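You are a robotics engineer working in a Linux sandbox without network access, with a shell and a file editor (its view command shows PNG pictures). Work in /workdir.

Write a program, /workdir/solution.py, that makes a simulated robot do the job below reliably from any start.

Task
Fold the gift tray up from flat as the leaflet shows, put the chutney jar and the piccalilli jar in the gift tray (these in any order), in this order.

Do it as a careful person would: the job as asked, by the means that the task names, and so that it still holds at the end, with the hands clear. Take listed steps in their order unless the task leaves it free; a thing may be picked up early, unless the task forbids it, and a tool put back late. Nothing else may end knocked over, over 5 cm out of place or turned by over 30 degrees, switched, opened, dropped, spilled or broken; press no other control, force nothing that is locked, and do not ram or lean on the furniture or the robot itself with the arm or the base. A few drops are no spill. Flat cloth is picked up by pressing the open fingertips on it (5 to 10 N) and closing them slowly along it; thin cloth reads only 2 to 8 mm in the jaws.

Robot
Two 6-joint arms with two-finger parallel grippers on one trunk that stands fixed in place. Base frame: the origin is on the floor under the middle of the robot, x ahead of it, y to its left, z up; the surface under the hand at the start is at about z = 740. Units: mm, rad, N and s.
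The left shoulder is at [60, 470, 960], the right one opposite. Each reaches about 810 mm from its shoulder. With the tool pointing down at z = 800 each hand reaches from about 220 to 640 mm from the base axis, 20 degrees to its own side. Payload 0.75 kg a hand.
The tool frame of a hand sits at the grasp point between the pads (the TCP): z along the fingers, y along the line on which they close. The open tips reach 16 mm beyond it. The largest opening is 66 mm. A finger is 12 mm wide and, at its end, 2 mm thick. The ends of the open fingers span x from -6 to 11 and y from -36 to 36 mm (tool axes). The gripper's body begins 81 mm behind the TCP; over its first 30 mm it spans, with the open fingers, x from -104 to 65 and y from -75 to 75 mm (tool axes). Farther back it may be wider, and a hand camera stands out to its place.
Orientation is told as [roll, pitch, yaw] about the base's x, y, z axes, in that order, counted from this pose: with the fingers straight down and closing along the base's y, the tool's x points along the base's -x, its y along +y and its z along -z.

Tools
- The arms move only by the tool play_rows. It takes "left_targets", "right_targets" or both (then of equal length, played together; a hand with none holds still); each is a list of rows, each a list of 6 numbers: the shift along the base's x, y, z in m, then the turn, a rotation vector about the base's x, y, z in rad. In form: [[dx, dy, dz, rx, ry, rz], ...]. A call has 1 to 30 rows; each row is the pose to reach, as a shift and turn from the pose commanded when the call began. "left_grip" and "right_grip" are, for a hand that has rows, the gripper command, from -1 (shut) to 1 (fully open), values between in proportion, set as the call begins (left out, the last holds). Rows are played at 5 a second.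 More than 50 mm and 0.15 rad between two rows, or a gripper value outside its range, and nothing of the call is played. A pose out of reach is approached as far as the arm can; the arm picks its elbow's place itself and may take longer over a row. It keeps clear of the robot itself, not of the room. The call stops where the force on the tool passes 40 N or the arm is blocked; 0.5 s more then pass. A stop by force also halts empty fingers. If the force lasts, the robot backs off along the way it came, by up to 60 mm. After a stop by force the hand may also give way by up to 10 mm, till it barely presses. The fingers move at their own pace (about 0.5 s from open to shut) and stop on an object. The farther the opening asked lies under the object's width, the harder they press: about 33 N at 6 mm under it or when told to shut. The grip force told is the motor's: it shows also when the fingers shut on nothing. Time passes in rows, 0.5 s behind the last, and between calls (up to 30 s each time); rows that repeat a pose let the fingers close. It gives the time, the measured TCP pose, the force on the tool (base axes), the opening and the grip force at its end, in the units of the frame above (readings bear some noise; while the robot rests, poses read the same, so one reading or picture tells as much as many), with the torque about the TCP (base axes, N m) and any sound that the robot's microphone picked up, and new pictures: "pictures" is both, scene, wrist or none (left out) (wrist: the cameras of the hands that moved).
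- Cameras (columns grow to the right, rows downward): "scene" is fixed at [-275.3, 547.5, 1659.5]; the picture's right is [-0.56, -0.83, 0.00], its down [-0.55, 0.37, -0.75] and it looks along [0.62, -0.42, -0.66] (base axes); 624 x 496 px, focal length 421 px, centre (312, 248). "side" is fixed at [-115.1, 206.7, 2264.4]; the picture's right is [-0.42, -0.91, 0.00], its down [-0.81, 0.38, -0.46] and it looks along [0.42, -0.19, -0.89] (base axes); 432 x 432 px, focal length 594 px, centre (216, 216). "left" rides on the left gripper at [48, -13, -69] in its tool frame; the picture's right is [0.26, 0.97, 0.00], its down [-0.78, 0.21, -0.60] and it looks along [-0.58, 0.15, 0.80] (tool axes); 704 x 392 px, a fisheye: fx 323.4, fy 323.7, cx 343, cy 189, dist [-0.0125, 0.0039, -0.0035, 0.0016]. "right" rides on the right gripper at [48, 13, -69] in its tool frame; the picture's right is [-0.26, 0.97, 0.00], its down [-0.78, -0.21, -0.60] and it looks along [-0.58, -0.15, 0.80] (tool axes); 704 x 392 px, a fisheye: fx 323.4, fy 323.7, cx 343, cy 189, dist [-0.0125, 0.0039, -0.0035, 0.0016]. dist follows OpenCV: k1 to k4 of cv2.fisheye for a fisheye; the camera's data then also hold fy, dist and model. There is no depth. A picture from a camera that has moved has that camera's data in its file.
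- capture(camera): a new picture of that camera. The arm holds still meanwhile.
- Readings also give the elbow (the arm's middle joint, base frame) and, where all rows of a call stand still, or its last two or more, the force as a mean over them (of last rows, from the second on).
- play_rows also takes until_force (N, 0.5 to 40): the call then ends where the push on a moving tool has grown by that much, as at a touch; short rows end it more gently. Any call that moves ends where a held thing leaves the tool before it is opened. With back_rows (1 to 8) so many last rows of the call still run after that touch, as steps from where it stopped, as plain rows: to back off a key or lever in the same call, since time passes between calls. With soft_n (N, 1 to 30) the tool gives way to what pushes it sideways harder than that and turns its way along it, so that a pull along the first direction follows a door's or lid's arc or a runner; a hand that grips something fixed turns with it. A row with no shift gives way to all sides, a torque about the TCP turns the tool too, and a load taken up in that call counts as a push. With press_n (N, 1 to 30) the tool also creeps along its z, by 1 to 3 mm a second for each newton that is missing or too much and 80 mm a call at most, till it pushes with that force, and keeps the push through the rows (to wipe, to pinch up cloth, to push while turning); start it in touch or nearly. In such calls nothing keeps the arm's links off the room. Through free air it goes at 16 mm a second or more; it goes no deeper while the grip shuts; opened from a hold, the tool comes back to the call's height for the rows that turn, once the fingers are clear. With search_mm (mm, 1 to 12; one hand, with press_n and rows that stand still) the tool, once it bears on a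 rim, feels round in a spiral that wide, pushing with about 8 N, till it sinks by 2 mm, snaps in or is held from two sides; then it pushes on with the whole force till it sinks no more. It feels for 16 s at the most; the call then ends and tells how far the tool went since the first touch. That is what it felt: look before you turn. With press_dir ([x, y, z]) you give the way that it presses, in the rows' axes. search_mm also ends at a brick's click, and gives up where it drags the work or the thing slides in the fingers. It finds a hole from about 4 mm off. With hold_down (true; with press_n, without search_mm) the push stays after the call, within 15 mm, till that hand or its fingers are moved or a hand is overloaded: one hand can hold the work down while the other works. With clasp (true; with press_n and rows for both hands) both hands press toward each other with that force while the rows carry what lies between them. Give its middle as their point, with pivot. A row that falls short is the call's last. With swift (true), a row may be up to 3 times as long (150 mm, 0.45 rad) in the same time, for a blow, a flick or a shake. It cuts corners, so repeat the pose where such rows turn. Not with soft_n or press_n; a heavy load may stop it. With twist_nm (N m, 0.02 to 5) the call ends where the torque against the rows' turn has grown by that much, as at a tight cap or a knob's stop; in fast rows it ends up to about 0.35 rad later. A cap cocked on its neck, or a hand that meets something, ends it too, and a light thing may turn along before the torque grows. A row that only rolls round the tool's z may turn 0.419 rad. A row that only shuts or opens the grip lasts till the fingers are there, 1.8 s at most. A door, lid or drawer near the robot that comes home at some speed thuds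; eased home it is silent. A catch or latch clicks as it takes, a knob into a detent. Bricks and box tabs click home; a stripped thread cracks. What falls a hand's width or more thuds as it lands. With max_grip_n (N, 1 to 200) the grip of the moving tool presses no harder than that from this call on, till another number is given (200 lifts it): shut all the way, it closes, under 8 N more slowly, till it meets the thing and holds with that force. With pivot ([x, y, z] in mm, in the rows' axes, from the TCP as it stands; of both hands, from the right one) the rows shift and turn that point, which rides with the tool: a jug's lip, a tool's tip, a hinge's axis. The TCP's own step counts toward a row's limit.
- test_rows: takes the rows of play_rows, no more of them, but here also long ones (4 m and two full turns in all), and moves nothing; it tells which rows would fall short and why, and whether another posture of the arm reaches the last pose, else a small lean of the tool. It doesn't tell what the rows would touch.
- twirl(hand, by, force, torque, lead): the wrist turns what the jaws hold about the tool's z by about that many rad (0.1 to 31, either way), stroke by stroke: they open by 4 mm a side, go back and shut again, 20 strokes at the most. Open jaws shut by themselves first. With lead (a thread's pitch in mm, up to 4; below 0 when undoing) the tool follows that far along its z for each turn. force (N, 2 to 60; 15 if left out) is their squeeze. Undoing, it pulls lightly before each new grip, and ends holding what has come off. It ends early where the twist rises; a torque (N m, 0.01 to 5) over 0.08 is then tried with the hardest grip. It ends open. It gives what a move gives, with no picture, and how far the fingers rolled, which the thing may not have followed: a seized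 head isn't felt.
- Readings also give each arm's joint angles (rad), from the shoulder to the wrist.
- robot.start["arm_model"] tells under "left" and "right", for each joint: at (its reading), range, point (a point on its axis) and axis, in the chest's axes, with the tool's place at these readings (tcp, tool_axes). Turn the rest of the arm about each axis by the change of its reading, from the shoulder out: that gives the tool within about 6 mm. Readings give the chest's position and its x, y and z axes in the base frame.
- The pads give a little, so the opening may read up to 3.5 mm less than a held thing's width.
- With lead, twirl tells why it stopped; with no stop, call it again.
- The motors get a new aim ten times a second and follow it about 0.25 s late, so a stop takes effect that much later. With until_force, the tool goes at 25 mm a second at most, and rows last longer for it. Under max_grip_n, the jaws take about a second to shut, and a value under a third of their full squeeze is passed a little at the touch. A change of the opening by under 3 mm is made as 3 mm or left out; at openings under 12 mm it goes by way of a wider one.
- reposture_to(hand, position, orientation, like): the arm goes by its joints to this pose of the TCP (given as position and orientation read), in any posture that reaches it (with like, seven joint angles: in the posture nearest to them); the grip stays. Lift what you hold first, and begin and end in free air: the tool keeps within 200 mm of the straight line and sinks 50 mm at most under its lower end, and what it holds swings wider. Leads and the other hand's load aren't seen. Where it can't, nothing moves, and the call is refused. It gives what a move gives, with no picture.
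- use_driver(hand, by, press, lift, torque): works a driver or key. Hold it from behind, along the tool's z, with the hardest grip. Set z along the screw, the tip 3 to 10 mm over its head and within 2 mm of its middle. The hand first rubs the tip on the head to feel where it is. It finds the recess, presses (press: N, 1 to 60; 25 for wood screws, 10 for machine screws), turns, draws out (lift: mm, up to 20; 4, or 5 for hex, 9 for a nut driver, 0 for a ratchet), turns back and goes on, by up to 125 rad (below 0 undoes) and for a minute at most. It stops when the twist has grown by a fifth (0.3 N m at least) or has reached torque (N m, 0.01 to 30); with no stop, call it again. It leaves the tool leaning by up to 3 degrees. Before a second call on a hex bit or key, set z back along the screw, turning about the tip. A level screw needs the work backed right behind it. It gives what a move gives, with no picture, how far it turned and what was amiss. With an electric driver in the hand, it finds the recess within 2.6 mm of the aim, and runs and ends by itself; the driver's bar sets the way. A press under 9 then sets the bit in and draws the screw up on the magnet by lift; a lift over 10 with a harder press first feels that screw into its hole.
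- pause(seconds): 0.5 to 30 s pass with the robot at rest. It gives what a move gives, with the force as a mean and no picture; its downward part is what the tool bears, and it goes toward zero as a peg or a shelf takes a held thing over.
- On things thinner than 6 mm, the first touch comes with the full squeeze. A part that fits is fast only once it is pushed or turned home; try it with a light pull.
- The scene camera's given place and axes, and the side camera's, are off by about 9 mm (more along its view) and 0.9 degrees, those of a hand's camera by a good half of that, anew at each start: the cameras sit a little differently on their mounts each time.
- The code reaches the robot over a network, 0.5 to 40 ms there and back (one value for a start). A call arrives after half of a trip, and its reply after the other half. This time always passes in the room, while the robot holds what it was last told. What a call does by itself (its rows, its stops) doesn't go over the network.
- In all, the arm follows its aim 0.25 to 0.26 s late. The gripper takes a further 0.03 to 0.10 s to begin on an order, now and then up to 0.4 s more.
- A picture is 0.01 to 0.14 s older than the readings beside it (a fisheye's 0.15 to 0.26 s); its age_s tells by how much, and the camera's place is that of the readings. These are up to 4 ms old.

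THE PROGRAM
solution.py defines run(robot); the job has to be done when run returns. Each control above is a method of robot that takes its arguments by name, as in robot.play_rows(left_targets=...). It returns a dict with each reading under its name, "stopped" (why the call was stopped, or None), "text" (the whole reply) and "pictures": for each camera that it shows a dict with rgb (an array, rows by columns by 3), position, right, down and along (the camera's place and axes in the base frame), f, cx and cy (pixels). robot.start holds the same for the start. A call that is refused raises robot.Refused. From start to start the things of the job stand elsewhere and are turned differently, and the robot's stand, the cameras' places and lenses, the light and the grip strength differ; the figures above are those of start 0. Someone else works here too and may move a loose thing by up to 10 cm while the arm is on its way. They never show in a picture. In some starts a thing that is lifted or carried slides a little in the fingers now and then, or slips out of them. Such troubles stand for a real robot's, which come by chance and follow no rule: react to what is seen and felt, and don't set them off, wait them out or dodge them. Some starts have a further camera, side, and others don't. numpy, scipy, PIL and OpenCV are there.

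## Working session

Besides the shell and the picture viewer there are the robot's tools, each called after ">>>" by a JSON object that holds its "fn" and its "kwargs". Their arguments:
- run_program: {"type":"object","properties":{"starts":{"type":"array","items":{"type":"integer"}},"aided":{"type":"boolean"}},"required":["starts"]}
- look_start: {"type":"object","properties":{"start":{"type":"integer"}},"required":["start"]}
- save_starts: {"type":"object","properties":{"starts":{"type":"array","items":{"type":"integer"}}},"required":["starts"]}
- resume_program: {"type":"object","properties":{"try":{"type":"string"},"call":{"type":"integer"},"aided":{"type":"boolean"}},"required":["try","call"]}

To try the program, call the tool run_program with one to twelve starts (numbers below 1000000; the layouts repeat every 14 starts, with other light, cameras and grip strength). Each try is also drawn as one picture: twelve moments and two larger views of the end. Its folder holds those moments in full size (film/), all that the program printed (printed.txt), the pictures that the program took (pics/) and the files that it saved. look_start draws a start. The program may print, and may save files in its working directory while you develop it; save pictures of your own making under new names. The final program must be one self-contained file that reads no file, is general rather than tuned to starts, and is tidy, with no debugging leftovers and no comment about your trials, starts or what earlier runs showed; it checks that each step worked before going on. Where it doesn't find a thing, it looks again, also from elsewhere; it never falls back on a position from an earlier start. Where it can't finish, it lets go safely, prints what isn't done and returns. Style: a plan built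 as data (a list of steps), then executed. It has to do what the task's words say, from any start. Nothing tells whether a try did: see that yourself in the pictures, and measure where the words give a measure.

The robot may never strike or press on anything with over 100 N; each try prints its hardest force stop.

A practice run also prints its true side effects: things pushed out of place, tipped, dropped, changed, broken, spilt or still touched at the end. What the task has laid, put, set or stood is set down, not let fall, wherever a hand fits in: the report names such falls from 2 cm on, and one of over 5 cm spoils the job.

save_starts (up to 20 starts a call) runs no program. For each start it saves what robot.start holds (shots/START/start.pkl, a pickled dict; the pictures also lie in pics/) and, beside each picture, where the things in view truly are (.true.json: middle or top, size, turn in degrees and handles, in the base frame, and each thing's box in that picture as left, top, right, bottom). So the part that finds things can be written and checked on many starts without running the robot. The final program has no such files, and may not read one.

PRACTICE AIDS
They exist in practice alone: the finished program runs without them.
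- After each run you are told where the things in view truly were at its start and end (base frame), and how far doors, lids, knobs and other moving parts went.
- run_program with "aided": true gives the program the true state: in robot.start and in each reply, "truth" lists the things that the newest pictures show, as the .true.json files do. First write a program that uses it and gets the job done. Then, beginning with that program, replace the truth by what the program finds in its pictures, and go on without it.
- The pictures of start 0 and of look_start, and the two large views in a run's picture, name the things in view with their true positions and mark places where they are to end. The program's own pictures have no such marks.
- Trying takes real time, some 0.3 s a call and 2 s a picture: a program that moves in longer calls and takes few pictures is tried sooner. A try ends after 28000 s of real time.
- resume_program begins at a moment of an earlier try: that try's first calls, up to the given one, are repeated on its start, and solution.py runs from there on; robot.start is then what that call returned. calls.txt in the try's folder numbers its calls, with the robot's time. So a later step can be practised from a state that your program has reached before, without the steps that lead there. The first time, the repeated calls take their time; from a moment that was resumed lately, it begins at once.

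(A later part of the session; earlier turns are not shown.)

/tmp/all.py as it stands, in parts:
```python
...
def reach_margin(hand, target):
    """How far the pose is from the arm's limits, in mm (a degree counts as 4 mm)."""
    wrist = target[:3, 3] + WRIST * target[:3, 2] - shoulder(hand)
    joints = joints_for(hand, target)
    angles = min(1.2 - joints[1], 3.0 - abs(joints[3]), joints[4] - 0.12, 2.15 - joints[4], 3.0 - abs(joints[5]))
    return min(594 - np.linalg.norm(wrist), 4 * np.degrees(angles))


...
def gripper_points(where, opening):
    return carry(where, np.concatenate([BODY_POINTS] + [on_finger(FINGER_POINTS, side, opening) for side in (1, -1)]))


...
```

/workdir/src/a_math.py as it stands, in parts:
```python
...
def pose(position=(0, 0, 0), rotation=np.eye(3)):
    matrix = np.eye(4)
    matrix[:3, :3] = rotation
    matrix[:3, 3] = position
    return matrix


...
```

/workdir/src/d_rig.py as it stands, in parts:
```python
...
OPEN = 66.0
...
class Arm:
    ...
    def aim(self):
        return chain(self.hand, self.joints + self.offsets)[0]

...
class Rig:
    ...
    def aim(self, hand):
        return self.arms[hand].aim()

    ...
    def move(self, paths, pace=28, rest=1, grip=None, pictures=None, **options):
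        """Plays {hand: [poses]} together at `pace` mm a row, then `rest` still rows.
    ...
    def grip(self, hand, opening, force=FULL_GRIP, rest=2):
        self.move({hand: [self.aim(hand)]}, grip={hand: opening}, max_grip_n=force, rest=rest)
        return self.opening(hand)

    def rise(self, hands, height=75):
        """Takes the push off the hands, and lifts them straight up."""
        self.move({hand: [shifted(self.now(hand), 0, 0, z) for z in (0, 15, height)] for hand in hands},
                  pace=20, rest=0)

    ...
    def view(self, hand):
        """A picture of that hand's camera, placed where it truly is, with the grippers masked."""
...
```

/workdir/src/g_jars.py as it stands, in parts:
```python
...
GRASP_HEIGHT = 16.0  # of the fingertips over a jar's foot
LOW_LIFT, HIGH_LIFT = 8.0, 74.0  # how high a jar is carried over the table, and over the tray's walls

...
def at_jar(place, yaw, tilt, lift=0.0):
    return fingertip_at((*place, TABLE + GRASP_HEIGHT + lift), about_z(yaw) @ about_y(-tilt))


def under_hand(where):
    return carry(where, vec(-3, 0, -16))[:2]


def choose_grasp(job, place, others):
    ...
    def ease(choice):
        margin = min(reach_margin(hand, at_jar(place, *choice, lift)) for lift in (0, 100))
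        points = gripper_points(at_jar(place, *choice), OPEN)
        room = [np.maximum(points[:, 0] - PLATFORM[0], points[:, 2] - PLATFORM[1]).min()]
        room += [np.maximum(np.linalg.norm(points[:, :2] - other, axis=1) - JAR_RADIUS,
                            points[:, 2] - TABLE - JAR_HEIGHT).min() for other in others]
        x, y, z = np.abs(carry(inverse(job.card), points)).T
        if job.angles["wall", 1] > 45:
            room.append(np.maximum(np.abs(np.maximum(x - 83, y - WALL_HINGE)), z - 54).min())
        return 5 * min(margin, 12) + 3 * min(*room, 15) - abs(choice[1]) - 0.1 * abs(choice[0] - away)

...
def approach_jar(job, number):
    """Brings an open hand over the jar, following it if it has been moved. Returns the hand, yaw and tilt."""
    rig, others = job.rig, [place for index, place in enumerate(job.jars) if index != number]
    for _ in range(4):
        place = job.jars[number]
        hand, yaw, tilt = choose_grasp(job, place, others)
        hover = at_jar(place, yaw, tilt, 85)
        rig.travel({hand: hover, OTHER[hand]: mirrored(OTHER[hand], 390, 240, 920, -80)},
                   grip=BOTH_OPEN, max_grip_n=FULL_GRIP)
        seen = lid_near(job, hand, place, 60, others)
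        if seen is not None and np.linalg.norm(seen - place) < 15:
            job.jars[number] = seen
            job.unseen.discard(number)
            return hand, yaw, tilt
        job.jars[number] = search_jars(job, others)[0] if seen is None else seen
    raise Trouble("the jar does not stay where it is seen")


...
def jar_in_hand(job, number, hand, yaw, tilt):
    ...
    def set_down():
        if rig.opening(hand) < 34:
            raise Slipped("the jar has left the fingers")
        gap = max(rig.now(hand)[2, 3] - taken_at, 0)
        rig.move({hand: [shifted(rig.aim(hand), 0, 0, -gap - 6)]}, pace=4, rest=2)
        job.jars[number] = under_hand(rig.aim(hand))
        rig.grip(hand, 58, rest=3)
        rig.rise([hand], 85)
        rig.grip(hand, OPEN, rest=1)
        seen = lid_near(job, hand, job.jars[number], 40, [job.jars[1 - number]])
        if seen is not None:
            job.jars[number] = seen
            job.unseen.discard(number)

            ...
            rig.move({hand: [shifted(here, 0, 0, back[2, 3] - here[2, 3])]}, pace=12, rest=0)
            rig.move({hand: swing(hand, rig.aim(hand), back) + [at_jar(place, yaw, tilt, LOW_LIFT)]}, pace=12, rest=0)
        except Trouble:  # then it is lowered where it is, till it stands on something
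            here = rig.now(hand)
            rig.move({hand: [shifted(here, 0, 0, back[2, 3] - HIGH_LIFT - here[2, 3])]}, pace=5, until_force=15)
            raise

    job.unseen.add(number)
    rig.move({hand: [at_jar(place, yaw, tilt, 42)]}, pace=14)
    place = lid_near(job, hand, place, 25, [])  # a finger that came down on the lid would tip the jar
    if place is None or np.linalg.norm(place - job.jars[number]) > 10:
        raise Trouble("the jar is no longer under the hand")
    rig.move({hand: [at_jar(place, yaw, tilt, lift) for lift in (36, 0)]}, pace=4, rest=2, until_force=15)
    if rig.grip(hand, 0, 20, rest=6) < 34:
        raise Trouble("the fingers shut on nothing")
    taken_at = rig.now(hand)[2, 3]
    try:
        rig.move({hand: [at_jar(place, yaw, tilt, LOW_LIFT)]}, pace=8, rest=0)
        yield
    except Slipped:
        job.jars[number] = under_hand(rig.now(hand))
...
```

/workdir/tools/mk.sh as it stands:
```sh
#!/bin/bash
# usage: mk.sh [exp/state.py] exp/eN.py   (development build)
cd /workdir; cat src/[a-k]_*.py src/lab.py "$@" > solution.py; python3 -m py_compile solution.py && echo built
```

View /tmp/m.png

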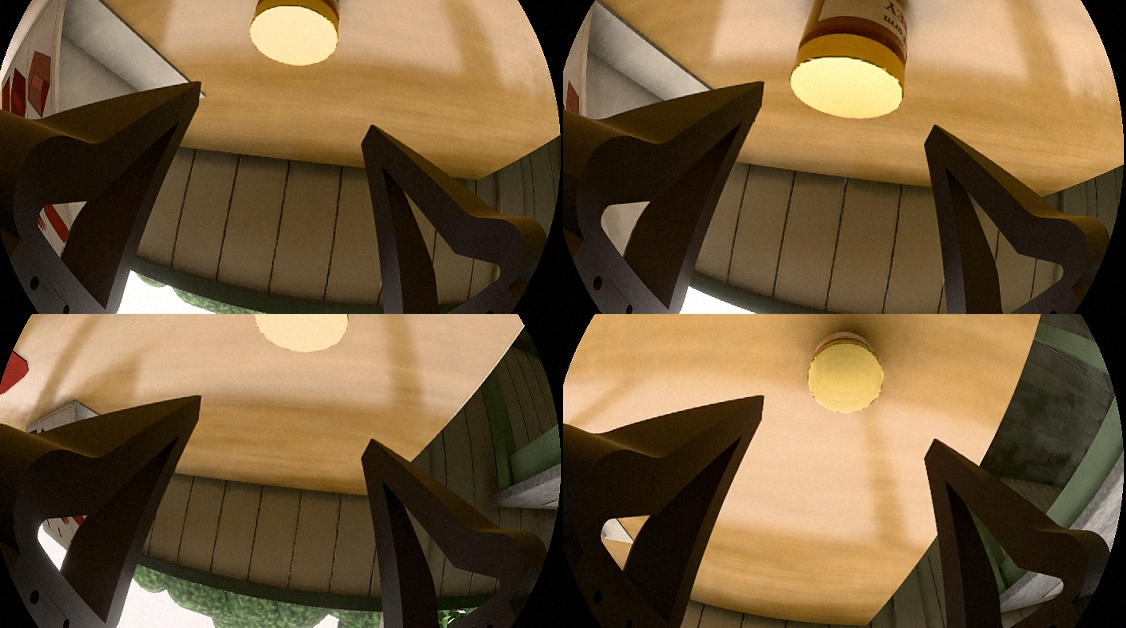

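```bash
cd /workdir; python3 - <<'E'
p='src/g_jars.py'; s=open(p).read()
def sub(a,b):
    global s
    assert s.count(a)==1,a
    s=s.replace(a,b)
sub('''LOW_LIFT, HIGH_LIFT = 8.0, 74.0''','''LID_LIFT = 42.0  # this much higher, they are just clear of its lid
LOW_LIFT, HIGH_LIFT = 8.0, 74.0''')
sub('''def under_hand(where):''','''def drawn_back(where):
    """Back along the fingers, so that what lies before them stays in the camera's view."""
    return where @ pose((0, 0, 45))


def under_hand(where):''')
sub('''        margin = min(reach_margin(hand, at_jar(place, *choice, lift)) for lift in (0, 100))
        points = gripper_points(at_jar(place, *choice), OPEN)
''','''        low, close, high = (at_jar(place, *choice, lift) for lift in (0, LID_LIFT, HIGH_LIFT))
        margin = min(reach_margin(hand, at) for at in (low, drawn_back(close), high))
        points = gripper_points(low, OPEN)
''')
sub('''        hover = at_jar(place, yaw, tilt, 85)
''','''        hover = drawn_back(at_jar(place, yaw, tilt, LID_LIFT))
''')
sub('''        rig.rise([hand], 85)
        rig.grip(hand, OPEN, rest=1)
''','''        rig.rise([hand], LID_LIFT)
        rig.move({hand: [drawn_back(rig.aim(hand))]}, pace=15, grip={hand: OPEN})
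''')
sub('''at_jar(place, yaw, tilt, 42)]}, pace=14)''','''at_jar(place, yaw, tilt, LID_LIFT)]}, pace=14)''')
sub('''for lift in (36, 0)]}''','''for lift in (LID_LIFT - 6, 0)]}''')
open(p,'w').write(s)
E
sed -n '/^@contextmanager/,/^def is_handy/p' src/g_jars.py; head -30 tools/dry.py
```

```text
@contextmanager
def jar_in_hand(job, number, hand, yaw, tilt):
    """Lifts the jar that is under the hand, to be carried to just over its new place, and then sets it down.

    If something goes wrong on the way, it is taken back to where it stood.
    """
    rig, place = job.rig, job.jars[number]

    def set_down():
        if rig.opening(hand) < 34:
            raise Slipped("the jar has left the fingers")
        gap = max(rig.now(hand)[2, 3] - taken_at, 0)
        rig.move({hand: [shifted(rig.aim(hand), 0, 0, -gap - 6)]}, pace=4, rest=2)
        job.jars[number] = under_hand(rig.aim(hand))
        rig.grip(hand, 58, rest=3)
        rig.rise([hand], LID_LIFT)
        rig.move({hand: [drawn_back(rig.aim(hand))]}, pace=15, grip={hand: OPEN})
        seen = lid_near(job, hand, job.jars[number], 40, [job.jars[1 - number]])
        if seen is not None:
            job.jars[number] = seen
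            job.unseen.discard(number)

    def take_back():
        here, back = rig.now(hand), at_jar(place, yaw, tilt, HIGH_LIFT)
        try:
            rig.move({hand: [shifted(here, 0, 0, back[2, 3] - here[2, 3])]}, pace=12, rest=0)
            rig.move({hand: swing(hand, rig.aim(hand), back) + [at_jar(place, yaw, tilt, LOW_LIFT)]}, pace=12, rest=0)
        except Trouble:  # then it is lowered where it is, till it stands on something
            here = rig.now(hand)
            rig.move({hand: [shifted(here, 0, 0, back[2, 3] - HIGH_LIFT - here[2, 3])]}, pace=5, until_force=15)
            raise

    job.unseen.add(number)
    rig.move({hand: [at_jar(place, yaw, tilt, LID_LIFT)]}, pace=14)
    place = lid_near(job, hand, place, 25, [])  # a finger that came down on the lid would tip the jar
    if place is None or np.linalg.norm(place - job.jars[number]) > 10:
        raise Trouble("the jar is no longer under the hand")
    rig.move({hand: [at_jar(place, yaw, tilt, lift) for lift in (LID_LIFT - 6, 0)]}, pace=4, rest=2, until_force=15)
    if rig.grip(hand, 0, 20, rest=6) < 34:
        raise Trouble("the fingers shut on nothing")
    taken_at = rig.now(hand)[2, 3]
    try:
        rig.move({hand: [at_jar(place, yaw, tilt, LOW_LIFT)]}, pace=8, rest=0)
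        yield
    except Slipped:
        job.jars[number] = under_hand(rig.now(hand))
        raise
    except Trouble:
        take_back()
        set_down()
        raise
    set_down()


def is_handy(job, place, margin=0):
# dry run of solution.py (dev build) on a kinematic fake robot with ideal vision: dry.py [layout ...] [-v]
import sys,pickle,os
src=open('/workdir/solution.py').read(); os.chdir('/tmp'); exec(src)
LAY={0:((451,-65,98),(680,243),(333,-403)),1:((417,4,-123),(358,240),(450,-316)),2:((474,33,91),(283,237),(439,-322)),3:((434,49,111),(289,323),(427,-315)),4:((349,-135,5),(310,237),(361,-379)),5:((403,-1,113),(331,268),(459,-294)),6:((372,-61,-24),(451,257),(547,-341)),7:((424,90,113),(506,296),(370,-298)),8:((422,-53,-137),(514,411),(378,-318)),9:((444,-152,81),(536,233),(327,-512)),10:((372,-108,-106),(372,233),(422,-309)),11:((401,-32,16),(456,213),(236,-280)),12:((429,-76,133),(446,249),(391,-287)),13:((499,17,-71),(514,251),(313,-286))}
LOW=[]
class Fake:
    Refused=RuntimeError
    def __init__(s):
        s.t=0; s.P={'left':pose((359,675,1020)),'right':pose((315,-161,1075))}; s.w={'left':66,'right':66}; s.heard=None; s.start=s.rep()
    def rep(s):
        r=dict(time=s.t,stopped=None,text='',pictures={},heard=s.heard); s.heard=None
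        for h in HANDS: r.update({h+'_position':list(s.P[h][:3,3]),h+'_orientation':list(Rotation.from_matrix(s.P[h][:3,:3]).as_euler('xyz')),h+'_contact_force':[0,0,0],h+'_ft_torque':[0,0,0],h+'_gripper_width':s.w[h],h+'_grasp_force':0})
        return r
    def play_rows(s,**k):
        for h in HANDS:
            if h+'_targets' in k:
                R=np.array(k[h+'_targets']); assert len(R)<=30; prev=np.zeros(6)
                for r in R:
                    assert np.linalg.norm(r[:3]-prev[:3])<.05 and np.linalg.norm(rotvec(turn(r[3:])@turn(prev[3:]).T))<.15,('row too long',h); prev=r
                    p=gripper_points(pose(s.P[h][:3,3]+r[:3]*1000,turn(r[3:])@s.P[h][:3,:3]),s.w[h]); LOW.append((len(MARKS)-1,p[p[:,2]<795]))
                    if np.maximum(p[:,0]-190,p[:,2]-833).min()<8: say('  !! platform',h,len(MARKS)-1)
                    if p[:-56,2].min()<755: say('  !! table',h,len(MARKS)-1)
                s.P[h]=pose(s.P[h][:3,3]+R[-1,:3]*1000,turn(R[-1,3:])@s.P[h][:3,:3])
                if h+'_grip' in k: s.w[h]=(k[h+'_grip']+1)*33
                if k.get('max_grip_n')==10: s.w[h]=59
                if k.get('max_grip_n')==20: s.w[h]=41
                if k.get('max_grip_n')==5: s.heard='click, click'
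        s.t+=len(R)*.2+.5; return s.rep()
    def pause(s,seconds): s.t+=seconds; return s.rep()
    def capture(s,camera): return s.rep()
```

```bash
cd /workdir; tools/mk.sh; python3 tools/dry.py 2>&1 | tail -16 | cut -c1-150; cat src/[a-k]_*.py > solution.py; python3 -m py_compile solution.py; awk 'length>120' solution.py; cp solution.py keep/v054.py
```

```text
built
    !! grasp [506. 296.] left -21 0 | !! grasp [ 370. -298.] right 29 0 | !! table right 6 | !! table left 9 | !! grasp [510. 420.] left -6 0 | !! gra
layout 8 P: The tray is folded and holds both jars.
    !! grasp [ 378. -318.] right 26 0 | !! table right 6 | !! table left 9 | !! grasp [514. 411.] left -7 0 | !! grasp [ 430. -420.] right 8 0 195 cal
layout 9 P: The tray is folded and holds both jars.
    !! table right 6 | !! table left 9 | !! grasp [536. 233.] left -26 0 | !! grasp [ 327. -512.] right -9 0 184 calls t=504
layout 10 P: The tray is folded and holds both jars.
    !! grasp [372. 233.] left -37 0 | !! grasp [ 422. -309.] right 24 0 | !! table right 6 | !! table left 9 | !! grasp [430. 420.] left -8 0 | !! gra
layout 11 P: The tray is folded and holds both jars.
    !! grasp [456. 213.] left -33 0 | !! table right 6 | !! table left 9 | !! grasp [430. 420.] left -8 0 | !! grasp [ 236. -280.] right 182 12 195 ca
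layout 12 P: The tray is folded and holds both jars.
    !! grasp [446. 249.] left -30 0 | !! grasp [ 391. -287.] right 29 0 | !! table right 6 | !! table left 9 | !! grasp [430. 420.] left -8 0 | !! gra
layout 13 P: The tray is folded and holds both jars.
    !! grasp [514. 251.] left -26 0 | !! grasp [ 313. -286.] right 36 0 | !! table right 6 | !! table left 9 | !! grasp [510. 420.] left -6 0 | !! gra
|y|> 200 x 271.0 524.0
|y|> 250 x 376.0 439.0
|y|> 340 x 385.0 429.0
```

>>> {"fn": "run_program", "kwargs": {"starts": [138,139,140,141,142,143,144,145,146,147,148,149]}}

```text
start 138: the program ran to its end; ended at 592 s after 256 calls; force stops 0; side effects: none; picture: runs/054_start138/film.png
truly, at the start (base frame, mm): gift tray middle [429.0, -76.0, 741.0], turned 133.0 degrees; chutney jar middle [446.0, 249.0, 762.0], turned 146.0 degrees; gift tray inside top [426.0, -78.0, 742.0], turned 133.0 degrees; piccalilli jar middle [391.0, -287.0, 762.0], turned -11.0 degrees; gift tray right inner wall middle [314.0, 47.0, 741.0], turned to -0.0 degrees (shut 90.0, open 0.0); gift tray right wall top middle [333.0, 27.0, 741.0], turned to -0.0 degrees (shut 90.0, open 0.0); gift tray right front ear middle [414.0, 58.0, 741.0], turned to -0.0 degrees (shut 90.0, open 0.0); gift tray right outer wall middle [352.0, 6.0, 741.0], turned to 0.0 degrees (shut 90.0, open 0.0); gift tray back wall middle [369.0, -132.0, 741.0], turned to -0.0 degrees (shut 90.0, open 0.0); gift tray left back ear middle [443.0, -209.0, 741.0], turned to 0.0 degrees (shut 90.0, open 0.0); gift tray right back ear middle [296.0, -52.0, 741.0], turned to -0.0 degrees (shut 90.0, open 0.0); gift tray left outer wall middle [505.0, -158.0, 741.0], turned to 0.0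 degrees (shut 90.0, open 0.0); gift tray left wall top middle [524.0, -178.0, 741.0], turned to -0.0 degrees (shut 90.0, open 0.0); gift tray front wall middle [489.0, -20.0, 741.0], turned to -0.0 degrees (shut 90.0, open 0.0); gift tray left inner wall middle [543.0, -199.0, 741.0], turned to -0.0 degrees (shut 90.0, open 0.0); gift tray left front ear middle [561.0, -100.0, 741.0], turned to -0.0 degrees (shut 90.0, open 0.0)
truly, at the end (base frame, mm): gift tray middle [382.0, -9.0, 741.0], turned 92.0 degrees; chutney jar middle [378.0, 26.0, 764.0], turned 65.0 degrees; piccalilli jar middle [382.0, -44.0, 764.0], turned 71.0 degrees; gift tray left wall top middle [386.0, -93.0, 793.0], turned to 89.5 degrees (shut 90.0, open 0.0); gift tray right wall top middle [379.0, 75.0, 793.0], turned to 89.9 degrees (shut 90.0, open 0.0); gift tray left outer wall middle [386.0, -95.0, 767.0], turned to 89.5 degrees (shut 90.0, open 0.0); gift tray left inner wall middle [385.0, -90.0, 767.0], turned to 90.6 degrees (shut 90.0, open 0.0); gift tray left back ear middle [354.0, -94.0, 766.0], turned to 89.5 degrees (shut 90.0, open 0.0); gift tray left front ear middle [417.0, -91.0, 765.0], turned to 89.5 degrees (shut 90.0, open 0.0); gift tray right outer wall middle [378.0, 77.0, 767.0], turned to 89.5 degrees (shut 90.0, open 0.0); gift tray right inner wall middle [379.0, 72.0, 767.0], turned to 90.6 degrees (shut 90.0, open 0.0); gift tray right back ear middle [347.0, 73.0, 766.0], turned to 89.5 degrees (shut 90.0, open 0.0); gift tray right front ear middle [410.0, 76.0, 765.0], turned to 89.5 degrees (shut 90.0, open 0.0); gift tray back wall middle [326.0, -11.0, 767.0], turned to 89.2 degrees (shut 90.0, open 0.0); gift tray front wall middle [438.0, -7.0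, 767.0], turned to 90.1 degrees (shut 90.0, open 0.0)
truly, parts that move: gift tray right inner wall turns from 90 (shut) to 0 (open) degrees: -0 at the start, -0 to 107 on the way, 90.6 at the end; gift tray right wall top turns from 90 (shut) to 0 (open) degrees: -0 at the start, -0 to 103.5 on the way, 89.9 at the end; gift tray right front ear turns from 90 (shut) to 0 (open) degrees: -0 at the start, -28.8 to 157.1 on the way, 89.5 at the end; gift tray right outer wall turns from 90 (shut) to 0 (open) degrees: 0 at the start, -0.2 to 90.6 on the way, 89.5 at the end; gift tray back wall turns from 90 (shut) to 0 (open) degrees: -0 at the start, -0.1 to 149 on the way, 89.2 at the end; gift tray left back ear turns from 90 (shut) to 0 (open) degrees: 0 at the start, -27.8 to 157.5 on the way, 89.5 at the end; gift tray right back ear turns from 90 (shut) to 0 (open) degrees: -0 at the start, -27.8 to 163.9 on the way, 89.5 at the end; gift tray left outer wall turns from 90 (shut) to 0 (open) degrees: 0 at the start, -0.2 to 90.5 on the way, 89.5 at the end
find the flat tray
find the jars
clear the left jar out of the way
clear the right jar out of the way
turn a long wall to the right hand
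turn a long wall to the right hand
turn a long wall to the right hand
lift the edge of the long wall on the right
raise the long wall on the right
turn a long wall to the left hand
lift the edge of the long wall on the left
raise the long wall on the left
turn the tray's ends to the hands
lift the edge of the flap on the right
lift the edge of the flap on the left
fold in the ears on the right
fold in the ears on the left
square the long walls
lift the end on the right
lift the end on the left
roll over and lock the end on the right
roll over and lock the end on the left
put the left jar in the tray
put the right jar in the tray
The tray is folded and holds both jars.

start 139: the program ran to its end; ended at 641 s after 284 calls; force stops 0; side effects: none; picture: runs/054_start139/film.png
truly, at the start (base frame, mm): gift tray middle [499.0, 17.0, 741.0], turned -71.0 degrees; chutney jar middle [514.0, 251.0, 762.0], turned -79.0 degrees; gift tray inside top [503.0, 18.0, 742.0], turned -71.0 degrees; piccalilli jar middle [313.0, -286.0, 762.0], turned -16.0 degrees; gift tray right front ear middle [458.0, -111.0, 741.0], turned to -0.0 degrees (shut 90.0, open 0.0); gift tray left front ear middle [388.0, 94.0, 741.0], turned to -0.0 degrees (shut 90.0, open 0.0); gift tray left inner wall middle [445.0, 176.0, 741.0], turned to -0.0 degrees (shut 90.0, open 0.0); gift tray left wall top middle [454.0, 150.0, 741.0], turned to -0.0 degrees (shut 90.0, open 0.0); gift tray left outer wall middle [463.0, 123.0, 741.0], turned to 0.0 degrees (shut 90.0, open 0.0); gift tray front wall middle [421.0, -9.0, 741.0], turned to -0.0 degrees (shut 90.0, open 0.0); gift tray right wall top middle [544.0, -116.0, 741.0], turned to -0.0 degrees (shut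 90.0, open 0.0); gift tray right outer wall middle [535.0, -89.0, 741.0], turned to 0.0 degrees (shut 90.0, open 0.0); gift tray right inner wall middle [553.0, -142.0, 741.0], turned to -0.0 degrees (shut 90.0, open 0.0); gift tray left back ear middle [541.0, 145.0, 741.0], turned to 0.0 degrees (shut 90.0, open 0.0); gift tray back wall middle [577.0, 43.0, 741.0], turned to -0.0 degrees (shut 90.0, open 0.0); gift tray right back ear middle [610.0, -59.0, 741.0], turned to -0.0 degrees (shut 90.0, open 0.0)
truly, at the end (base frame, mm): gift tray middle [380.0, -13.0, 741.0], turned 91.0 degrees; chutney jar middle [379.0, 19.0, 764.0], turned -158.0 degrees; gift tray inside top [376.0, -13.0, 742.0], turned 91.0 degrees; piccalilli jar middle [378.0, -45.0, 764.0], turned 49.0 degrees; gift tray left wall top middle [382.0, -97.0, 793.0], turned to 90.0 degrees (shut 90.0, open 0.0); gift tray right wall top middle [379.0, 70.0, 793.0], turned to 89.7 degrees (shut 90.0, open 0.0); gift tray left outer wall middle [382.0, -99.0, 767.0], turned to 89.5 degrees (shut 90.0, open 0.0); gift tray left inner wall middle [382.0, -95.0, 767.0], turned to 89.9 degrees (shut 90.0, open 0.0); gift tray left back ear middle [350.0, -97.0, 766.0], turned to 89.5 degrees (shut 90.0, open 0.0); gift tray left front ear middle [413.0, -97.0, 766.0], turned to 89.5 degrees (shut 90.0, open 0.0); gift tray right outer wall middle [379.0, 73.0, 767.0], turned to 89.5 degrees (shut 90.0, open 0.0); gift tray right inner wall middle [379.0, 68.0, 767.0], turned to 90.6 degrees (shut 90.0, open 0.0); gift tray right back ear middle [347.0, 70.0, 766.0], turned to 89.5 degrees (shut 90.0, open 0.0); gift tray right front ear middle [411.0, 71.0, 766.0], turned to 89.5 degrees (shut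 90.0, open 0.0); gift tray back wall middle [324.0, -14.0, 767.0], turned to 89.4 degrees (shut 90.0, open 0.0); gift tray front wall middle [437.0, -13.0, 767.0], turned to 89.3 degrees (shut 90.0, open 0.0)
truly, parts that move: gift tray right front ear turns from 90 (shut) to 0 (open) degrees: -0 at the start, -27.8 to 158.4 on the way, 89.5 at the end; gift tray left front ear turns from 90 (shut) to 0 (open) degrees: -0 at the start, -27.8 to 158.3 on the way, 89.5 at the end; gift tray left inner wall turns from 90 (shut) to 0 (open) degrees: -0 at the start, -0.7 to 106.6 on the way, 89.9 at the end; gift tray left wall top turns from 90 (shut) to 0 (open) degrees: -0 at the start, -0 to 102.7 on the way, 90 at the end; gift tray left outer wall turns from 90 (shut) to 0 (open) degrees: 0 at the start, -0.2 to 90.6 on the way, 89.5 at the end; gift tray front wall turns from 90 (shut) to 0 (open) degrees: -0 at the start, -0 to 150 on the way, 89.3 at the end; gift tray right wall top turns from 90 (shut) to 0 (open) degrees: -0 at the start, -0 to 103.6 on the way, 89.7 at the end; gift tray right outer wall turns from 90 (shut) to 0 (open) degrees: 0 at the start, -0.2 to 90.5 on the way, 89.5 at the end
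find the flat tray
find the jars
clear the left jar out of the way
turn a long wall to the right hand
turn a long wall to the right hand
lift the edge of the long wall on the right
raise the long wall on the right
turn a long wall to the left hand
lift the edge of the long wall on the left
raise the long wall on the left
turn the tray's ends to the hands
lift the edge of the flap on the right
lift the edge of the flap on the right
lift the edge of the flap on the left
lift the edge of the flap on the left
fold in the ears on the right
fold in the ears on the left
square the long walls
lift the end on the right
lift the end on the left
roll over and lock the end on the right
roll over and lock the end on the left
put the left jar in the tray
put the right jar in the tray
  stopped in row 13 (right hand): the force on the tool changed by as much as was asked; the commanded pose now lies on the row's line, as far along as the tool got
put the right jar in the tray
The tray is folded and holds both jars.

start 140: the program ran to its end; ended at 618 s after 267 calls; force stops 0; side effects: none; picture: runs/054_start140/film.png
truly, at the start (base frame, mm): gift tray middle [451.0, -65.0, 741.0], turned 98.0 degrees; chutney jar middle [680.0, 243.0, 762.0], turned 179.0 degrees; gift tray inside top [447.0, -65.0, 742.0], turned 98.0 degrees; piccalilli jar middle [333.0, -403.0, 762.0], turned -117.0 degrees; gift tray left back ear middle [385.0, -182.0, 741.0], turned to 0.0 degrees (shut 90.0, open 0.0); gift tray left inner wall middle [473.0, -232.0, 741.0], turned to -0.0 degrees (shut 90.0, open 0.0); gift tray left wall top middle [469.0, -204.0, 741.0], turned to -0.0 degrees (shut 90.0, open 0.0); gift tray left outer wall middle [466.0,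 -176.0, 741.0], turned to 0.0 degrees (shut 90.0, open 0.0); gift tray back wall middle [370.0, -76.0, 741.0], turned to -0.0 degrees (shut 90.0, open 0.0); gift tray left front ear middle [545.0, -161.0, 741.0], turned to -0.0 degrees (shut 90.0, open 0.0); gift tray front wall middle [532.0, -54.0, 741.0], turned to -0.0 degrees (shut 90.0, open 0.0); gift tray right back ear middle [357.0, 32.0, 741.0], turned to -0.0 degrees (shut 90.0, open 0.0); gift tray right outer wall middle [436.0, 46.0, 741.0], turned to 0.0 degrees (shut 90.0, open 0.0); gift tray right wall top middle [433.0, 74.0, 741.0], turned to -0.0 degrees (shut 90.0, open 0.0); gift tray right front ear middle [517.0, 53.0, 741.0], turned to -0.0 degrees (shut 90.0, open 0.0)
truly, at the end (base frame, mm): gift tray middle [381.0, 2.0, 741.0], turned -89.0 degrees; chutney jar middle [381.0, 39.0, 764.0], turned 98.0 degrees; gift tray inside top [385.0, 2.0, 742.0], turned -89.0 degrees; piccalilli jar middle [379.0, -32.0, 764.0], turned -41.0 degrees; gift tray right wall top middle [382.0, -82.0, 793.0], turned to 89.1 degrees (shut 90.0, open 0.0); gift tray left wall top middle [379.0, 86.0, 793.0], turned to 90.6 degrees (shut 90.0, open 0.0); gift tray right outer wall middle [382.0, -84.0, 767.0], turned to 89.5 degrees (shut 90.0, open 0.0); gift tray right inner wall middle [382.0, -79.0, 767.0], turned to 90.8 degrees (shut 90.0, open 0.0); gift tray right front ear middle [350.0, -82.0, 766.0], turned to 89.5 degrees (shut 90.0, open 0.0); gift tray right back ear middle [414.0, -81.0, 766.0], turned to 89.5 degrees (shut 90.0, open 0.0); gift tray left outer wall middle [379.0, 88.0, 767.0], turned to 89.5 degrees (shut 90.0, open 0.0); gift tray left inner wall middle [379.0, 83.0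, 767.0], turned to 89.8 degrees (shut 90.0, open 0.0); gift tray left front ear middle [347.0, 85.0, 766.0], turned to 89.5 degrees (shut 90.0, open 0.0); gift tray left back ear middle [411.0, 86.0, 766.0], turned to 89.5 degrees (shut 90.0, open 0.0); gift tray front wall middle [324.0, 1.0, 767.0], turned to 89.3 degrees (shut 90.0, open 0.0); gift tray back wall middle [437.0, 3.0, 767.0], turned to 89.3 degrees (shut 90.0, open 0.0)
truly, parts that move: gift tray left back ear turns from 90 (shut) to 0 (open) degrees: 0 at the start, -26.7 to 157.6 on the way, 89.5 at the end; gift tray left inner wall turns from 90 (shut) to 0 (open) degrees: -0 at the start, -0.1 to 107.7 on the way, 89.8 at the end; gift tray left wall top turns from 90 (shut) to 0 (open) degrees: -0 at the start, -0 to 103.9 on the way, 90.6 at the end; gift tray left outer wall turns from 90 (shut) to 0 (open) degrees: 0 at the start, -0.2 to 90.6 on the way, 89.5 at the end; gift tray back wall turns from 90 (shut) to 0 (open) degrees: -0 at the start, -0 to 148.4 on the way, 89.3 at the end; gift tray left front ear turns from 90 (shut) to 0 (open) degrees: -0 at the start, -27.7 to 158.1 on the way, 89.5 at the end; gift tray front wall turns from 90 (shut) to 0 (open) degrees: -0 at the start, -0 to 148.8 on the way, 89.3 at the end; gift tray right back ear turns from 90 (shut) to 0 (open) degrees: -0 at the start, -26.7 to 155.7 on the way, 89.5 at the end
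find the flat tray
find the jars
clear the left jar out of the way
turn a long wall to the right hand
turn a long wall to the right hand
lift the edge of the long wall on the right
lift the edge of the long wall on the right
raise the long wall on the right
turn a long wall to the left hand
lift the edge of the long wall on the left
lift the edge of the long wall on the left
raise the long wall on the left
turn the tray's ends to the hands
lift the edge of the flap on the right
lift the edge of the flap on the left
lift the edge of the flap on the left
fold in the ears on the right
fold in the ears on the left
square the long walls
lift the end on the right
lift the end on the left
roll over and lock the end on the right
roll over and lock the end on the left
put the left jar in the tray
put the right jar in the tray
The tray is folded and holds both jars.

start 141: the program ran to its end; ended at 594 s after 260 calls; force stops 1, the hardest at 40 N; side effects: none; picture: runs/054_start141/film.png
truly, at the start (base frame, mm): gift tray middle [417.0, 4.0, 741.0], turned -123.0 degrees; chutney jar middle [358.0, 240.0, 762.0], turned -173.0 degrees; gift tray inside top [421.0, 2.0, 742.0], turned -123.0 degrees; piccalilli jar middle [450.0, -316.0, 762.0], turned 27.0 degrees; gift tray right inner wall middle [326.0, -137.0, 741.0], turned to -0.0 degrees (shut 90.0, open 0.0); gift tray right back ear middle [426.0, -130.0, 741.0], turned to -0.0 degrees (shut 90.0, open 0.0); gift tray right wall top middle [341.0, -114.0, 741.0], turned to -0.0 degrees (shut 90.0, open 0.0); gift tray right outer wall middle [356.0, -90.0, 741.0], turned to 0.0 degrees (shut 90.0, open 0.0); gift tray right front ear middle [291.0, -43.0, 741.0], turned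 to -0.0 degrees (shut 90.0, open 0.0); gift tray back wall middle [486.0, -41.0, 741.0], turned to -0.0 degrees (shut 90.0, open 0.0); gift tray front wall middle [348.0, 49.0, 741.0], turned to -0.0 degrees (shut 90.0, open 0.0); gift tray left front ear middle [409.0, 138.0, 741.0], turned to -0.0 degrees (shut 90.0, open 0.0); gift tray left outer wall middle [478.0, 98.0, 741.0], turned to 0.0 degrees (shut 90.0, open 0.0); gift tray left wall top middle [494.0, 121.0, 741.0], turned to -0.0 degrees (shut 90.0, open 0.0); gift tray left inner wall middle [509.0, 145.0, 741.0], turned to -0.0 degrees (shut 90.0, open 0.0); gift tray left back ear middle [544.0, 50.0, 741.0], turned to 0.0 degrees (shut 90.0, open 0.0)
truly, at the end (base frame, mm): gift tray middle [393.0, -6.0, 741.0], turned 88.0 degrees; chutney jar middle [396.0, 32.0, 764.0], turned 103.0 degrees; gift tray inside top [389.0, -6.0, 742.0], turned 88.0 degrees; piccalilli jar middle [391.0, -42.0, 764.0], turned 108.0 degrees; gift tray left wall top middle [390.0, -90.0, 793.0], turned to 89.7 degrees (shut 90.0, open 0.0); gift tray right wall top middle [396.0, 78.0, 793.0], turned to 89.1 degrees (shut 90.0, open 0.0); gift tray left outer wall middle [390.0, -92.0, 767.0], turned to 89.5 degrees (shut 90.0, open 0.0); gift tray left inner wall middle [390.0, -87.0, 767.0], turned to 90.4 degrees (shut 90.0, open 0.0); gift tray left front ear middle [422.0, -91.0, 766.0], turned to 89.5 degrees (shut 90.0, open 0.0); gift tray left back ear middle [358.0, -88.0, 766.0], turned to 89.5 degrees (shut 90.0, open 0.0); gift tray right outer wall middle [396.0, 80.0, 767.0], turned to 89.5 degrees (shut 90.0, open 0.0); gift tray right inner wall middle [396.0, 75.0, 767.0], turned to 91.3 degrees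 (shut 90.0, open 0.0); gift tray right back ear middle [364.0, 79.0, 766.0], turned to 89.5 degrees (shut 90.0, open 0.0); gift tray right front ear middle [427.0, 77.0, 766.0], turned to 89.5 degrees (shut 90.0, open 0.0); gift tray front wall middle [449.0, -8.0, 767.0], turned to 89.3 degrees (shut 90.0, open 0.0); gift tray back wall middle [337.0, -4.0, 767.0], turned to 89.3 degrees (shut 90.0, open 0.0)
truly, parts that move: gift tray right inner wall turns from 90 (shut) to 0 (open) degrees: -0 at the start, -0.4 to 105.1 on the way, 91.3 at the end; gift tray right back ear turns from 90 (shut) to 0 (open) degrees: -0 at the start, -21.9 to 159.6 on the way, 89.5 at the end; gift tray right wall top turns from 90 (shut) to 0 (open) degrees: -0 at the start, -0 to 103.8 on the way, 89.1 at the end; gift tray right outer wall turns from 90 (shut) to 0 (open) degrees: 0 at the start, -0.2 to 90.5 on the way, 89.5 at the end; gift tray right front ear turns from 90 (shut) to 0 (open) degrees: -0 at the start, -27.7 to 155.7 on the way, 89.5 at the end; gift tray back wall turns from 90 (shut) to 0 (open) degrees: -0 at the start, -0 to 146.8 on the way, 89.3 at the end; gift tray front wall turns from 90 (shut) to 0 (open) degrees: -0 at the start, -0.1 to 149.4 on the way, 89.3 at the end; gift tray left front ear turns from 90 (shut) to 0 (open) degrees: -0 at the start, -27.7 to 154.8 on the way, 89.5 at the end
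find the flat tray
find the jars
clear the left jar out of the way
clear the right jar out of the way
turn a long wall to the right hand
turn a long wall to the right hand
lift the edge of the long wall on the right
raise the long wall on the right
turn a long wall to the left hand
lift the edge of the long wall on the left
raise the long wall on the left
turn the tray's ends to the hands
lift the edge of the flap on the right
lift the edge of the flap on the left
lift the edge of the flap on the left
fold in the ears on the right
fold in the ears on the left
square the long walls
lift the end on the right
lift the end on the left
roll over and lock the end on the right
roll over and lock the end on the left
put the left jar in the tray
put the right jar in the tray
The tray is folded and holds both jars.

start 142: the program ran to its end; ended at 586 s after 253 calls; force stops 0; side effects: none; picture: runs/054_start142/film.png
truly, at the start (base frame, mm): gift tray middle [474.0, 33.0, 741.0], turned 91.0 degrees; chutney jar middle [283.0, 237.0, 762.0], turned -19.0 degrees; gift tray inside top [470.0, 33.0, 742.0], turned 91.0 degrees; piccalilli jar middle [439.0, -322.0, 762.0], turned -104.0 degrees; gift tray right back ear middle [391.0, 139.0, 741.0], turned to -0.0 degrees (shut 90.0, open 0.0); gift tray back wall middle [392.0, 32.0, 741.0], turned to -0.0 degrees (shut 90.0, open 0.0); gift tray left back ear middle [395.0, -76.0, 741.0], turned to 0.0 degrees (shut 90.0, open 0.0); gift tray right outer wall middle [471.0, 145.0, 741.0], turned to 0.0 degrees (shut 90.0, open 0.0); gift tray right wall top middle [471.0, 174.0, 741.0], turned to -0.0 degrees (shut 90.0, open 0.0); gift tray right inner wall middle [470.0, 201.0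, 741.0], turned to -0.0 degrees (shut 90.0, open 0.0); gift tray left inner wall middle [477.0, -135.0, 741.0], turned to -0.0 degrees (shut 90.0, open 0.0); gift tray left wall top middle [477.0, -107.0, 741.0], turned to -0.0 degrees (shut 90.0, open 0.0); gift tray left outer wall middle [476.0, -79.0, 741.0], turned to 0.0 degrees (shut 90.0, open 0.0); gift tray right front ear middle [552.0, 143.0, 741.0], turned to -0.0 degrees (shut 90.0, open 0.0); gift tray front wall middle [556.0, 35.0, 741.0], turned to -0.0 degrees (shut 90.0, open 0.0); gift tray left front ear middle [556.0, -73.0, 741.0], turned to -0.0 degrees (shut 90.0, open 0.0)
truly, at the end (base frame, mm): gift tray middle [382.0, -5.0, 741.0], turned -89.0 degrees; chutney jar middle [378.0, 28.0, 764.0], turned -99.0 degrees; gift tray inside top [386.0, -5.0, 742.0], turned -89.0 degrees; piccalilli jar middle [382.0, -37.0, 764.0], turned -22.0 degrees; gift tray right wall top middle [384.0, -89.0, 793.0], turned to 89.0 degrees (shut 90.0, open 0.0); gift tray left wall top middle [380.0, 78.0, 793.0], turned to 90.8 degrees (shut 90.0, open 0.0); gift tray right outer wall middle [384.0, -91.0, 767.0], turned to 89.5 degrees (shut 90.0, open 0.0); gift tray right inner wall middle [384.0, -87.0, 767.0], turned to 91.1 degrees (shut 90.0, open 0.0); gift tray left outer wall middle [380.0, 81.0, 767.0], turned to 89.5 degrees (shut 90.0, open 0.0); gift tray right front ear middle [352.0, -90.0, 766.0], turned to 89.5 degrees (shut 90.0, open 0.0); gift tray left inner wall middle [380.0, 76.0, 767.0], turned to 89.6 degrees (shut 90.0, open 0.0); gift tray right back ear middle [416.0, -88.0, 766.0], turned to 89.5 degrees (shut 90.0, open 0.0); gift tray left front ear middle [348.0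, 78.0, 766.0], turned to 89.5 degrees (shut 90.0, open 0.0); gift tray left back ear middle [412.0, 79.0, 766.0], turned to 89.5 degrees (shut 90.0, open 0.0); gift tray front wall middle [326.0, -7.0, 767.0], turned to 89.3 degrees (shut 90.0, open 0.0); gift tray back wall middle [438.0, -4.0, 767.0], turned to 89.3 degrees (shut 90.0, open 0.0)
truly, parts that move: gift tray right back ear turns from 90 (shut) to 0 (open) degrees: -0 at the start, -27.4 to 156.6 on the way, 89.5 at the end; gift tray back wall turns from 90 (shut) to 0 (open) degrees: -0 at the start, -0.1 to 148.7 on the way, 89.3 at the end; gift tray left back ear turns from 90 (shut) to 0 (open) degrees: 0 at the start, -27.4 to 157.7 on the way, 89.5 at the end; gift tray right outer wall turns from 90 (shut) to 0 (open) degrees: 0 at the start, -0.2 to 90.6 on the way, 89.5 at the end; gift tray right wall top turns from 90 (shut) to 0 (open) degrees: -0 at the start, -0 to 101.1 on the way, 89 at the end; gift tray right inner wall turns from 90 (shut) to 0 (open) degrees: -0 at the start, -0.5 to 106.6 on the way, 91.1 at the end; gift tray left inner wall turns from 90 (shut) to 0 (open) degrees: -0 at the start, -0 to 107.1 on the way, 89.6 at the end; gift tray left wall top turns from 90 (shut) to 0 (open) degrees: -0 at the start, -0 to 103.6 on the way, 90.8 at the end
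find the flat tray
find the jars
clear the left jar out of the way
clear the right jar out of the way
turn a long wall to the right hand
turn a long wall to the right hand
lift the edge of the long wall on the right
raise the long wall on the right
turn a long wall to the left hand
lift the edge of the long wall on the left
raise the long wall on the left
turn the tray's ends to the hands
lift the edge of the flap on the right
lift the edge of the flap on the left
fold in the ears on the right
fold in the ears on the left
square the long walls
lift the end on the right
lift the end on the left
roll over and lock the end on the right
roll over and lock the end on the left
put the left jar in the tray
put the right jar in the tray
The tray is folded and holds both jars.

start 143: the program ran to its end; ended at 587 s after 255 calls; force stops 1, the hardest at 40 N; side effects: none; picture: runs/054_start143/film.png
truly, at the start (base frame, mm): gift tray middle [434.0, 49.0, 741.0], turned 111.0 degrees; chutney jar middle [289.0, 323.0, 762.0], turned 83.0 degrees; gift tray inside top [430.0, 48.0, 742.0], turned 111.0 degrees; piccalilli jar middle [427.0, -315.0, 762.0], turned -78.0 degrees; gift tray left back ear middle [397.0, -80.0, 741.0], turned to 0.0 degrees (shut 90.0, open 0.0); gift tray right back ear middle [320.0, 121.0, 741.0], turned to -0.0 degrees (shut 90.0, open 0.0); gift tray right wall top middle [384.0, 180.0, 741.0], turned to -0.0 degrees (shut 90.0, open 0.0); gift tray right inner wall middle [374.0, 206.0, 741.0], turned to -0.0 degrees (shut 90.0, open 0.0); gift tray right outer wall middle [394.0, 154.0, 741.0], turned to 0.0 degrees (shut 90.0, open 0.0); gift tray back wall middle [357.0, 20.0, 741.0], turned to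 -0.0 degrees (shut 90.0, open 0.0); gift tray left wall top middle [484.0, -82.0, 741.0], turned to -0.0 degrees (shut 90.0, open 0.0); gift tray left outer wall middle [473.0, -56.0, 741.0], turned to 0.0 degrees (shut 90.0, open 0.0); gift tray left inner wall middle [493.0, -108.0, 741.0], turned to -0.0 degrees (shut 90.0, open 0.0); gift tray right front ear middle [471.0, 178.0, 741.0], turned to -0.0 degrees (shut 90.0, open 0.0); gift tray front wall middle [510.0, 78.0, 741.0], turned to -0.0 degrees (shut 90.0, open 0.0); gift tray left front ear middle [547.0, -23.0, 741.0], turned to -0.0 degrees (shut 90.0, open 0.0)
truly, at the end (base frame, mm): gift tray middle [378.0, -4.0, 741.0], turned -90.0 degrees; chutney jar middle [375.0, 29.0, 764.0], turned 25.0 degrees; gift tray inside top [382.0, -4.0, 742.0], turned -90.0 degrees; piccalilli jar middle [375.0, -38.0, 764.0], turned 3.0 degrees; gift tray right wall top middle [378.0, -88.0, 793.0], turned to 90.0 degrees (shut 90.0, open 0.0); gift tray left wall top middle [378.0, 80.0, 793.0], turned to 88.6 degrees (shut 90.0, open 0.0); gift tray right outer wall middle [378.0, -90.0, 767.0], turned to 89.5 degrees (shut 90.0, open 0.0); gift tray right inner wall middle [378.0, -85.0, 767.0], turned to 90.0 degrees (shut 90.0, open 0.0); gift tray right front ear middle [346.0, -87.0, 766.0], turned to 89.5 degrees (shut 90.0, open 0.0); gift tray right back ear middle [409.0, -88.0, 765.0], turned to 89.5 degrees (shut 90.0, open 0.0); gift tray left outer wall middle [379.0, 82.0, 767.0], turned to 89.5 degrees (shut 90.0, open 0.0); gift tray left inner wall middle [378.0, 78.0, 768.0], turned to 91.8 degrees (shut 90.0, open 0.0); gift tray left front ear middle [347.0, 80.0, 766.0], turned to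 89.5 degrees (shut 90.0, open 0.0); gift tray left back ear middle [410.0, 80.0, 765.0], turned to 89.5 degrees (shut 90.0, open 0.0); gift tray front wall middle [322.0, -4.0, 767.0], turned to 89.3 degrees (shut 90.0, open 0.0); gift tray back wall middle [434.0, -4.0, 767.0], turned to 89.9 degrees (shut 90.0, open 0.0)
truly, parts that move: gift tray left back ear turns from 90 (shut) to 0 (open) degrees: 0 at the start, -27.7 to 158.3 on the way, 89.5 at the end; gift tray right back ear turns from 90 (shut) to 0 (open) degrees: -0 at the start, -27.7 to 155.2 on the way, 89.5 at the end; gift tray right wall top turns from 90 (shut) to 0 (open) degrees: -0 at the start, -0 to 103.7 on the way, 90 at the end; gift tray right inner wall turns from 90 (shut) to 0 (open) degrees: -0 at the start, -0.4 to 107.8 on the way, 90 at the end; gift tray right outer wall turns from 90 (shut) to 0 (open) degrees: 0 at the start, -0.2 to 90.6 on the way, 89.5 at the end; gift tray back wall turns from 90 (shut) to 0 (open) degrees: -0 at the start, -0 to 149.9 on the way, 89.9 at the end; gift tray left wall top turns from 90 (shut) to 0 (open) degrees: -0 at the start, -0 to 102.9 on the way, 88.6 at the end; gift tray left outer wall turns from 90 (shut) to 0 (open) degrees: 0 at the start, -0.2 to 90.6 on the way, 89.5 at the end
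find the flat tray
find the jars
clear the right jar out of the way
turn a long wall to the right hand
turn a long wall to the right hand
lift the edge of the long wall on the right
lift the edge of the long wall on the right
raise the long wall on the right
turn a long wall to the left hand
lift the edge of the long wall on the left
  stopped in row 2 (left hand): the force on the tool passed its limit at 40 N (the readings are from after the stop); the commanded pose is now the measured one
raise the long wall on the left
turn the tray's ends to the hands
lift the edge of the flap on the right
lift the edge of the flap on the left
fold in the ears on the right
fold in the ears on the left
square the long walls
lift the end on the right
lift the end on the left
roll over and lock the end on the right
roll over and lock the end on the left
put the left jar in the tray
put the right jar in the tray
The tray is folded and holds both jars.

start 144: the program ran to its end; ended at 638 s after 287 calls; force stops 1, the hardest at 40 N; side effects: none; picture: runs/054_start144/film.png
truly, at the start (base frame, mm): gift tray middle [349.0, -135.0, 741.0], turned 5.0 degrees; chutney jar middle [310.0, 237.0, 762.0], turned -15.0 degrees; gift tray inside top [349.0, -131.0, 742.0], turned 5.0 degrees; piccalilli jar middle [361.0, -379.0, 762.0], turned -94.0 degrees; gift tray back wall middle [342.0, -53.0, 741.0], turned to -0.0 degrees (shut 90.0, open 0.0); gift tray front wall middle [357.0, -217.0, 741.0], turned to -0.0 degrees (shut 90.0, open 0.0); gift tray right back ear middle [449.0, -45.0, 741.0], turned to -0.0 degrees (shut 90.0, open 0.0); gift tray left front ear middle [249.0, -225.0, 741.0], turned to -0.0 degrees (shut 90.0, open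 0.0); gift tray right front ear middle [464.0, -205.0, 741.0], turned to -0.0 degrees (shut 90.0, open 0.0); gift tray left back ear middle [235.0, -65.0, 741.0], turned to 0.0 degrees (shut 90.0, open 0.0); gift tray right outer wall middle [461.0, -125.0, 741.0], turned to 0.0 degrees (shut 90.0, open 0.0); gift tray right wall top middle [489.0, -122.0, 741.0], turned to -0.0 degrees (shut 90.0, open 0.0); gift tray left outer wall middle [238.0, -145.0, 741.0], turned to 0.0 degrees (shut 90.0, open 0.0); gift tray right inner wall middle [517.0, -120.0, 741.0], turned to -0.0 degrees (shut 90.0, open 0.0); gift tray left wall top middle [210.0, -148.0, 741.0], turned to -0.0 degrees (shut 90.0, open 0.0); gift tray left inner wall middle [182.0, -150.0, 741.0], turned to -0.0 degrees (shut 90.0, open 0.0)
truly, at the end (base frame, mm): gift tray middle [383.0, -5.0, 741.0], turned -92.0 degrees; chutney jar middle [384.0, 32.0, 764.0], turned -99.0 degrees; gift tray inside top [387.0, -5.0, 742.0], turned -92.0 degrees; piccalilli jar middle [381.0, -41.0, 764.0], turned -13.0 degrees; gift tray right wall top middle [380.0, -89.0, 793.0], turned to 85.7 degrees (shut 90.0, open 0.0); gift tray left wall top middle [385.0, 79.0, 793.0], turned to 88.5 degrees (shut 90.0, open 0.0); gift tray right outer wall middle [380.0, -91.0, 767.0], turned to 89.5 degrees (shut 90.0, open 0.0); gift tray right inner wall middle [380.0, -86.0, 768.0], turned to 93.4 degrees (shut 90.0, open 0.0); gift tray right front ear middle [348.0, -88.0, 766.0], turned to 89.5 degrees (shut 90.0, open 0.0); gift tray right back ear middle [412.0, -90.0, 765.0], turned to 89.5 degrees (shut 90.0, open 0.0); gift tray left outer wall middle [385.0, 81.0, 767.0], turned to 89.5 degrees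 (shut 90.0, open 0.0); gift tray left inner wall middle [385.0, 76.0, 768.0], turned to 91.9 degrees (shut 90.0, open 0.0); gift tray left front ear middle [353.0, 79.0, 766.0], turned to 89.5 degrees (shut 90.0, open 0.0); gift tray left back ear middle [416.0, 78.0, 765.0], turned to 89.5 degrees (shut 90.0, open 0.0); gift tray front wall middle [326.0, -3.0, 767.0], turned to 89.4 degrees (shut 90.0, open 0.0); gift tray back wall middle [438.0, -7.0, 767.0], turned to 90.4 degrees (shut 90.0, open 0.0)
truly, parts that move: gift tray back wall turns from 90 (shut) to 0 (open) degrees: -0 at the start, -0.1 to 151.8 on the way, 90.4 at the end; gift tray front wall turns from 90 (shut) to 0 (open) degrees: -0 at the start, -0.1 to 153.7 on the way, 89.4 at the end; gift tray right back ear turns from 90 (shut) to 0 (open) degrees: -0 at the start, -36.9 to 154.8 on the way, 89.5 at the end; gift tray left front ear turns from 90 (shut) to 0 (open) degrees: -0 at the start, -45.6 to 162.1 on the way, 89.5 at the end; gift tray right front ear turns from 90 (shut) to 0 (open) degrees: -0 at the start, -45.6 to 161 on the way, 89.5 at the end; gift tray left back ear turns from 90 (shut) to 0 (open) degrees: 0 at the start, -36.9 to 156.9 on the way, 89.5 at the end; gift tray right outer wall turns from 90 (shut) to 0 (open) degrees: 0 at the start, -0.2 to 90.6 on the way, 89.5 at the end; gift tray right wall top turns from 90 (shut) to 0 (open) degrees: -0 at the start, -0 to 102.9 on the way, 85.7 at the end
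find the flat tray
find the jars
clear the left jar out of the way
clear the right jar out of the way
turn a long wall to the right hand
lift the edge of the long wall on the right
lift the edge of the long wall on the right
raise the long wall on the right
turn a long wall to the left hand
lift the edge of the long wall on the left
lift the edge of the long wall on the left
raise the long wall on the left
turn the tray's ends to the hands
lift the edge of the flap on the right
lift the edge of the flap on the left
fold in the ears on the right
fold in the ears on the left
square the long walls
lift the end on the right
lift the end on the left
roll over and lock the end on the right
roll over and lock the end on the left
  stopped in row 1 (left hand): the held thing left the tool; the commanded pose is now the measured one
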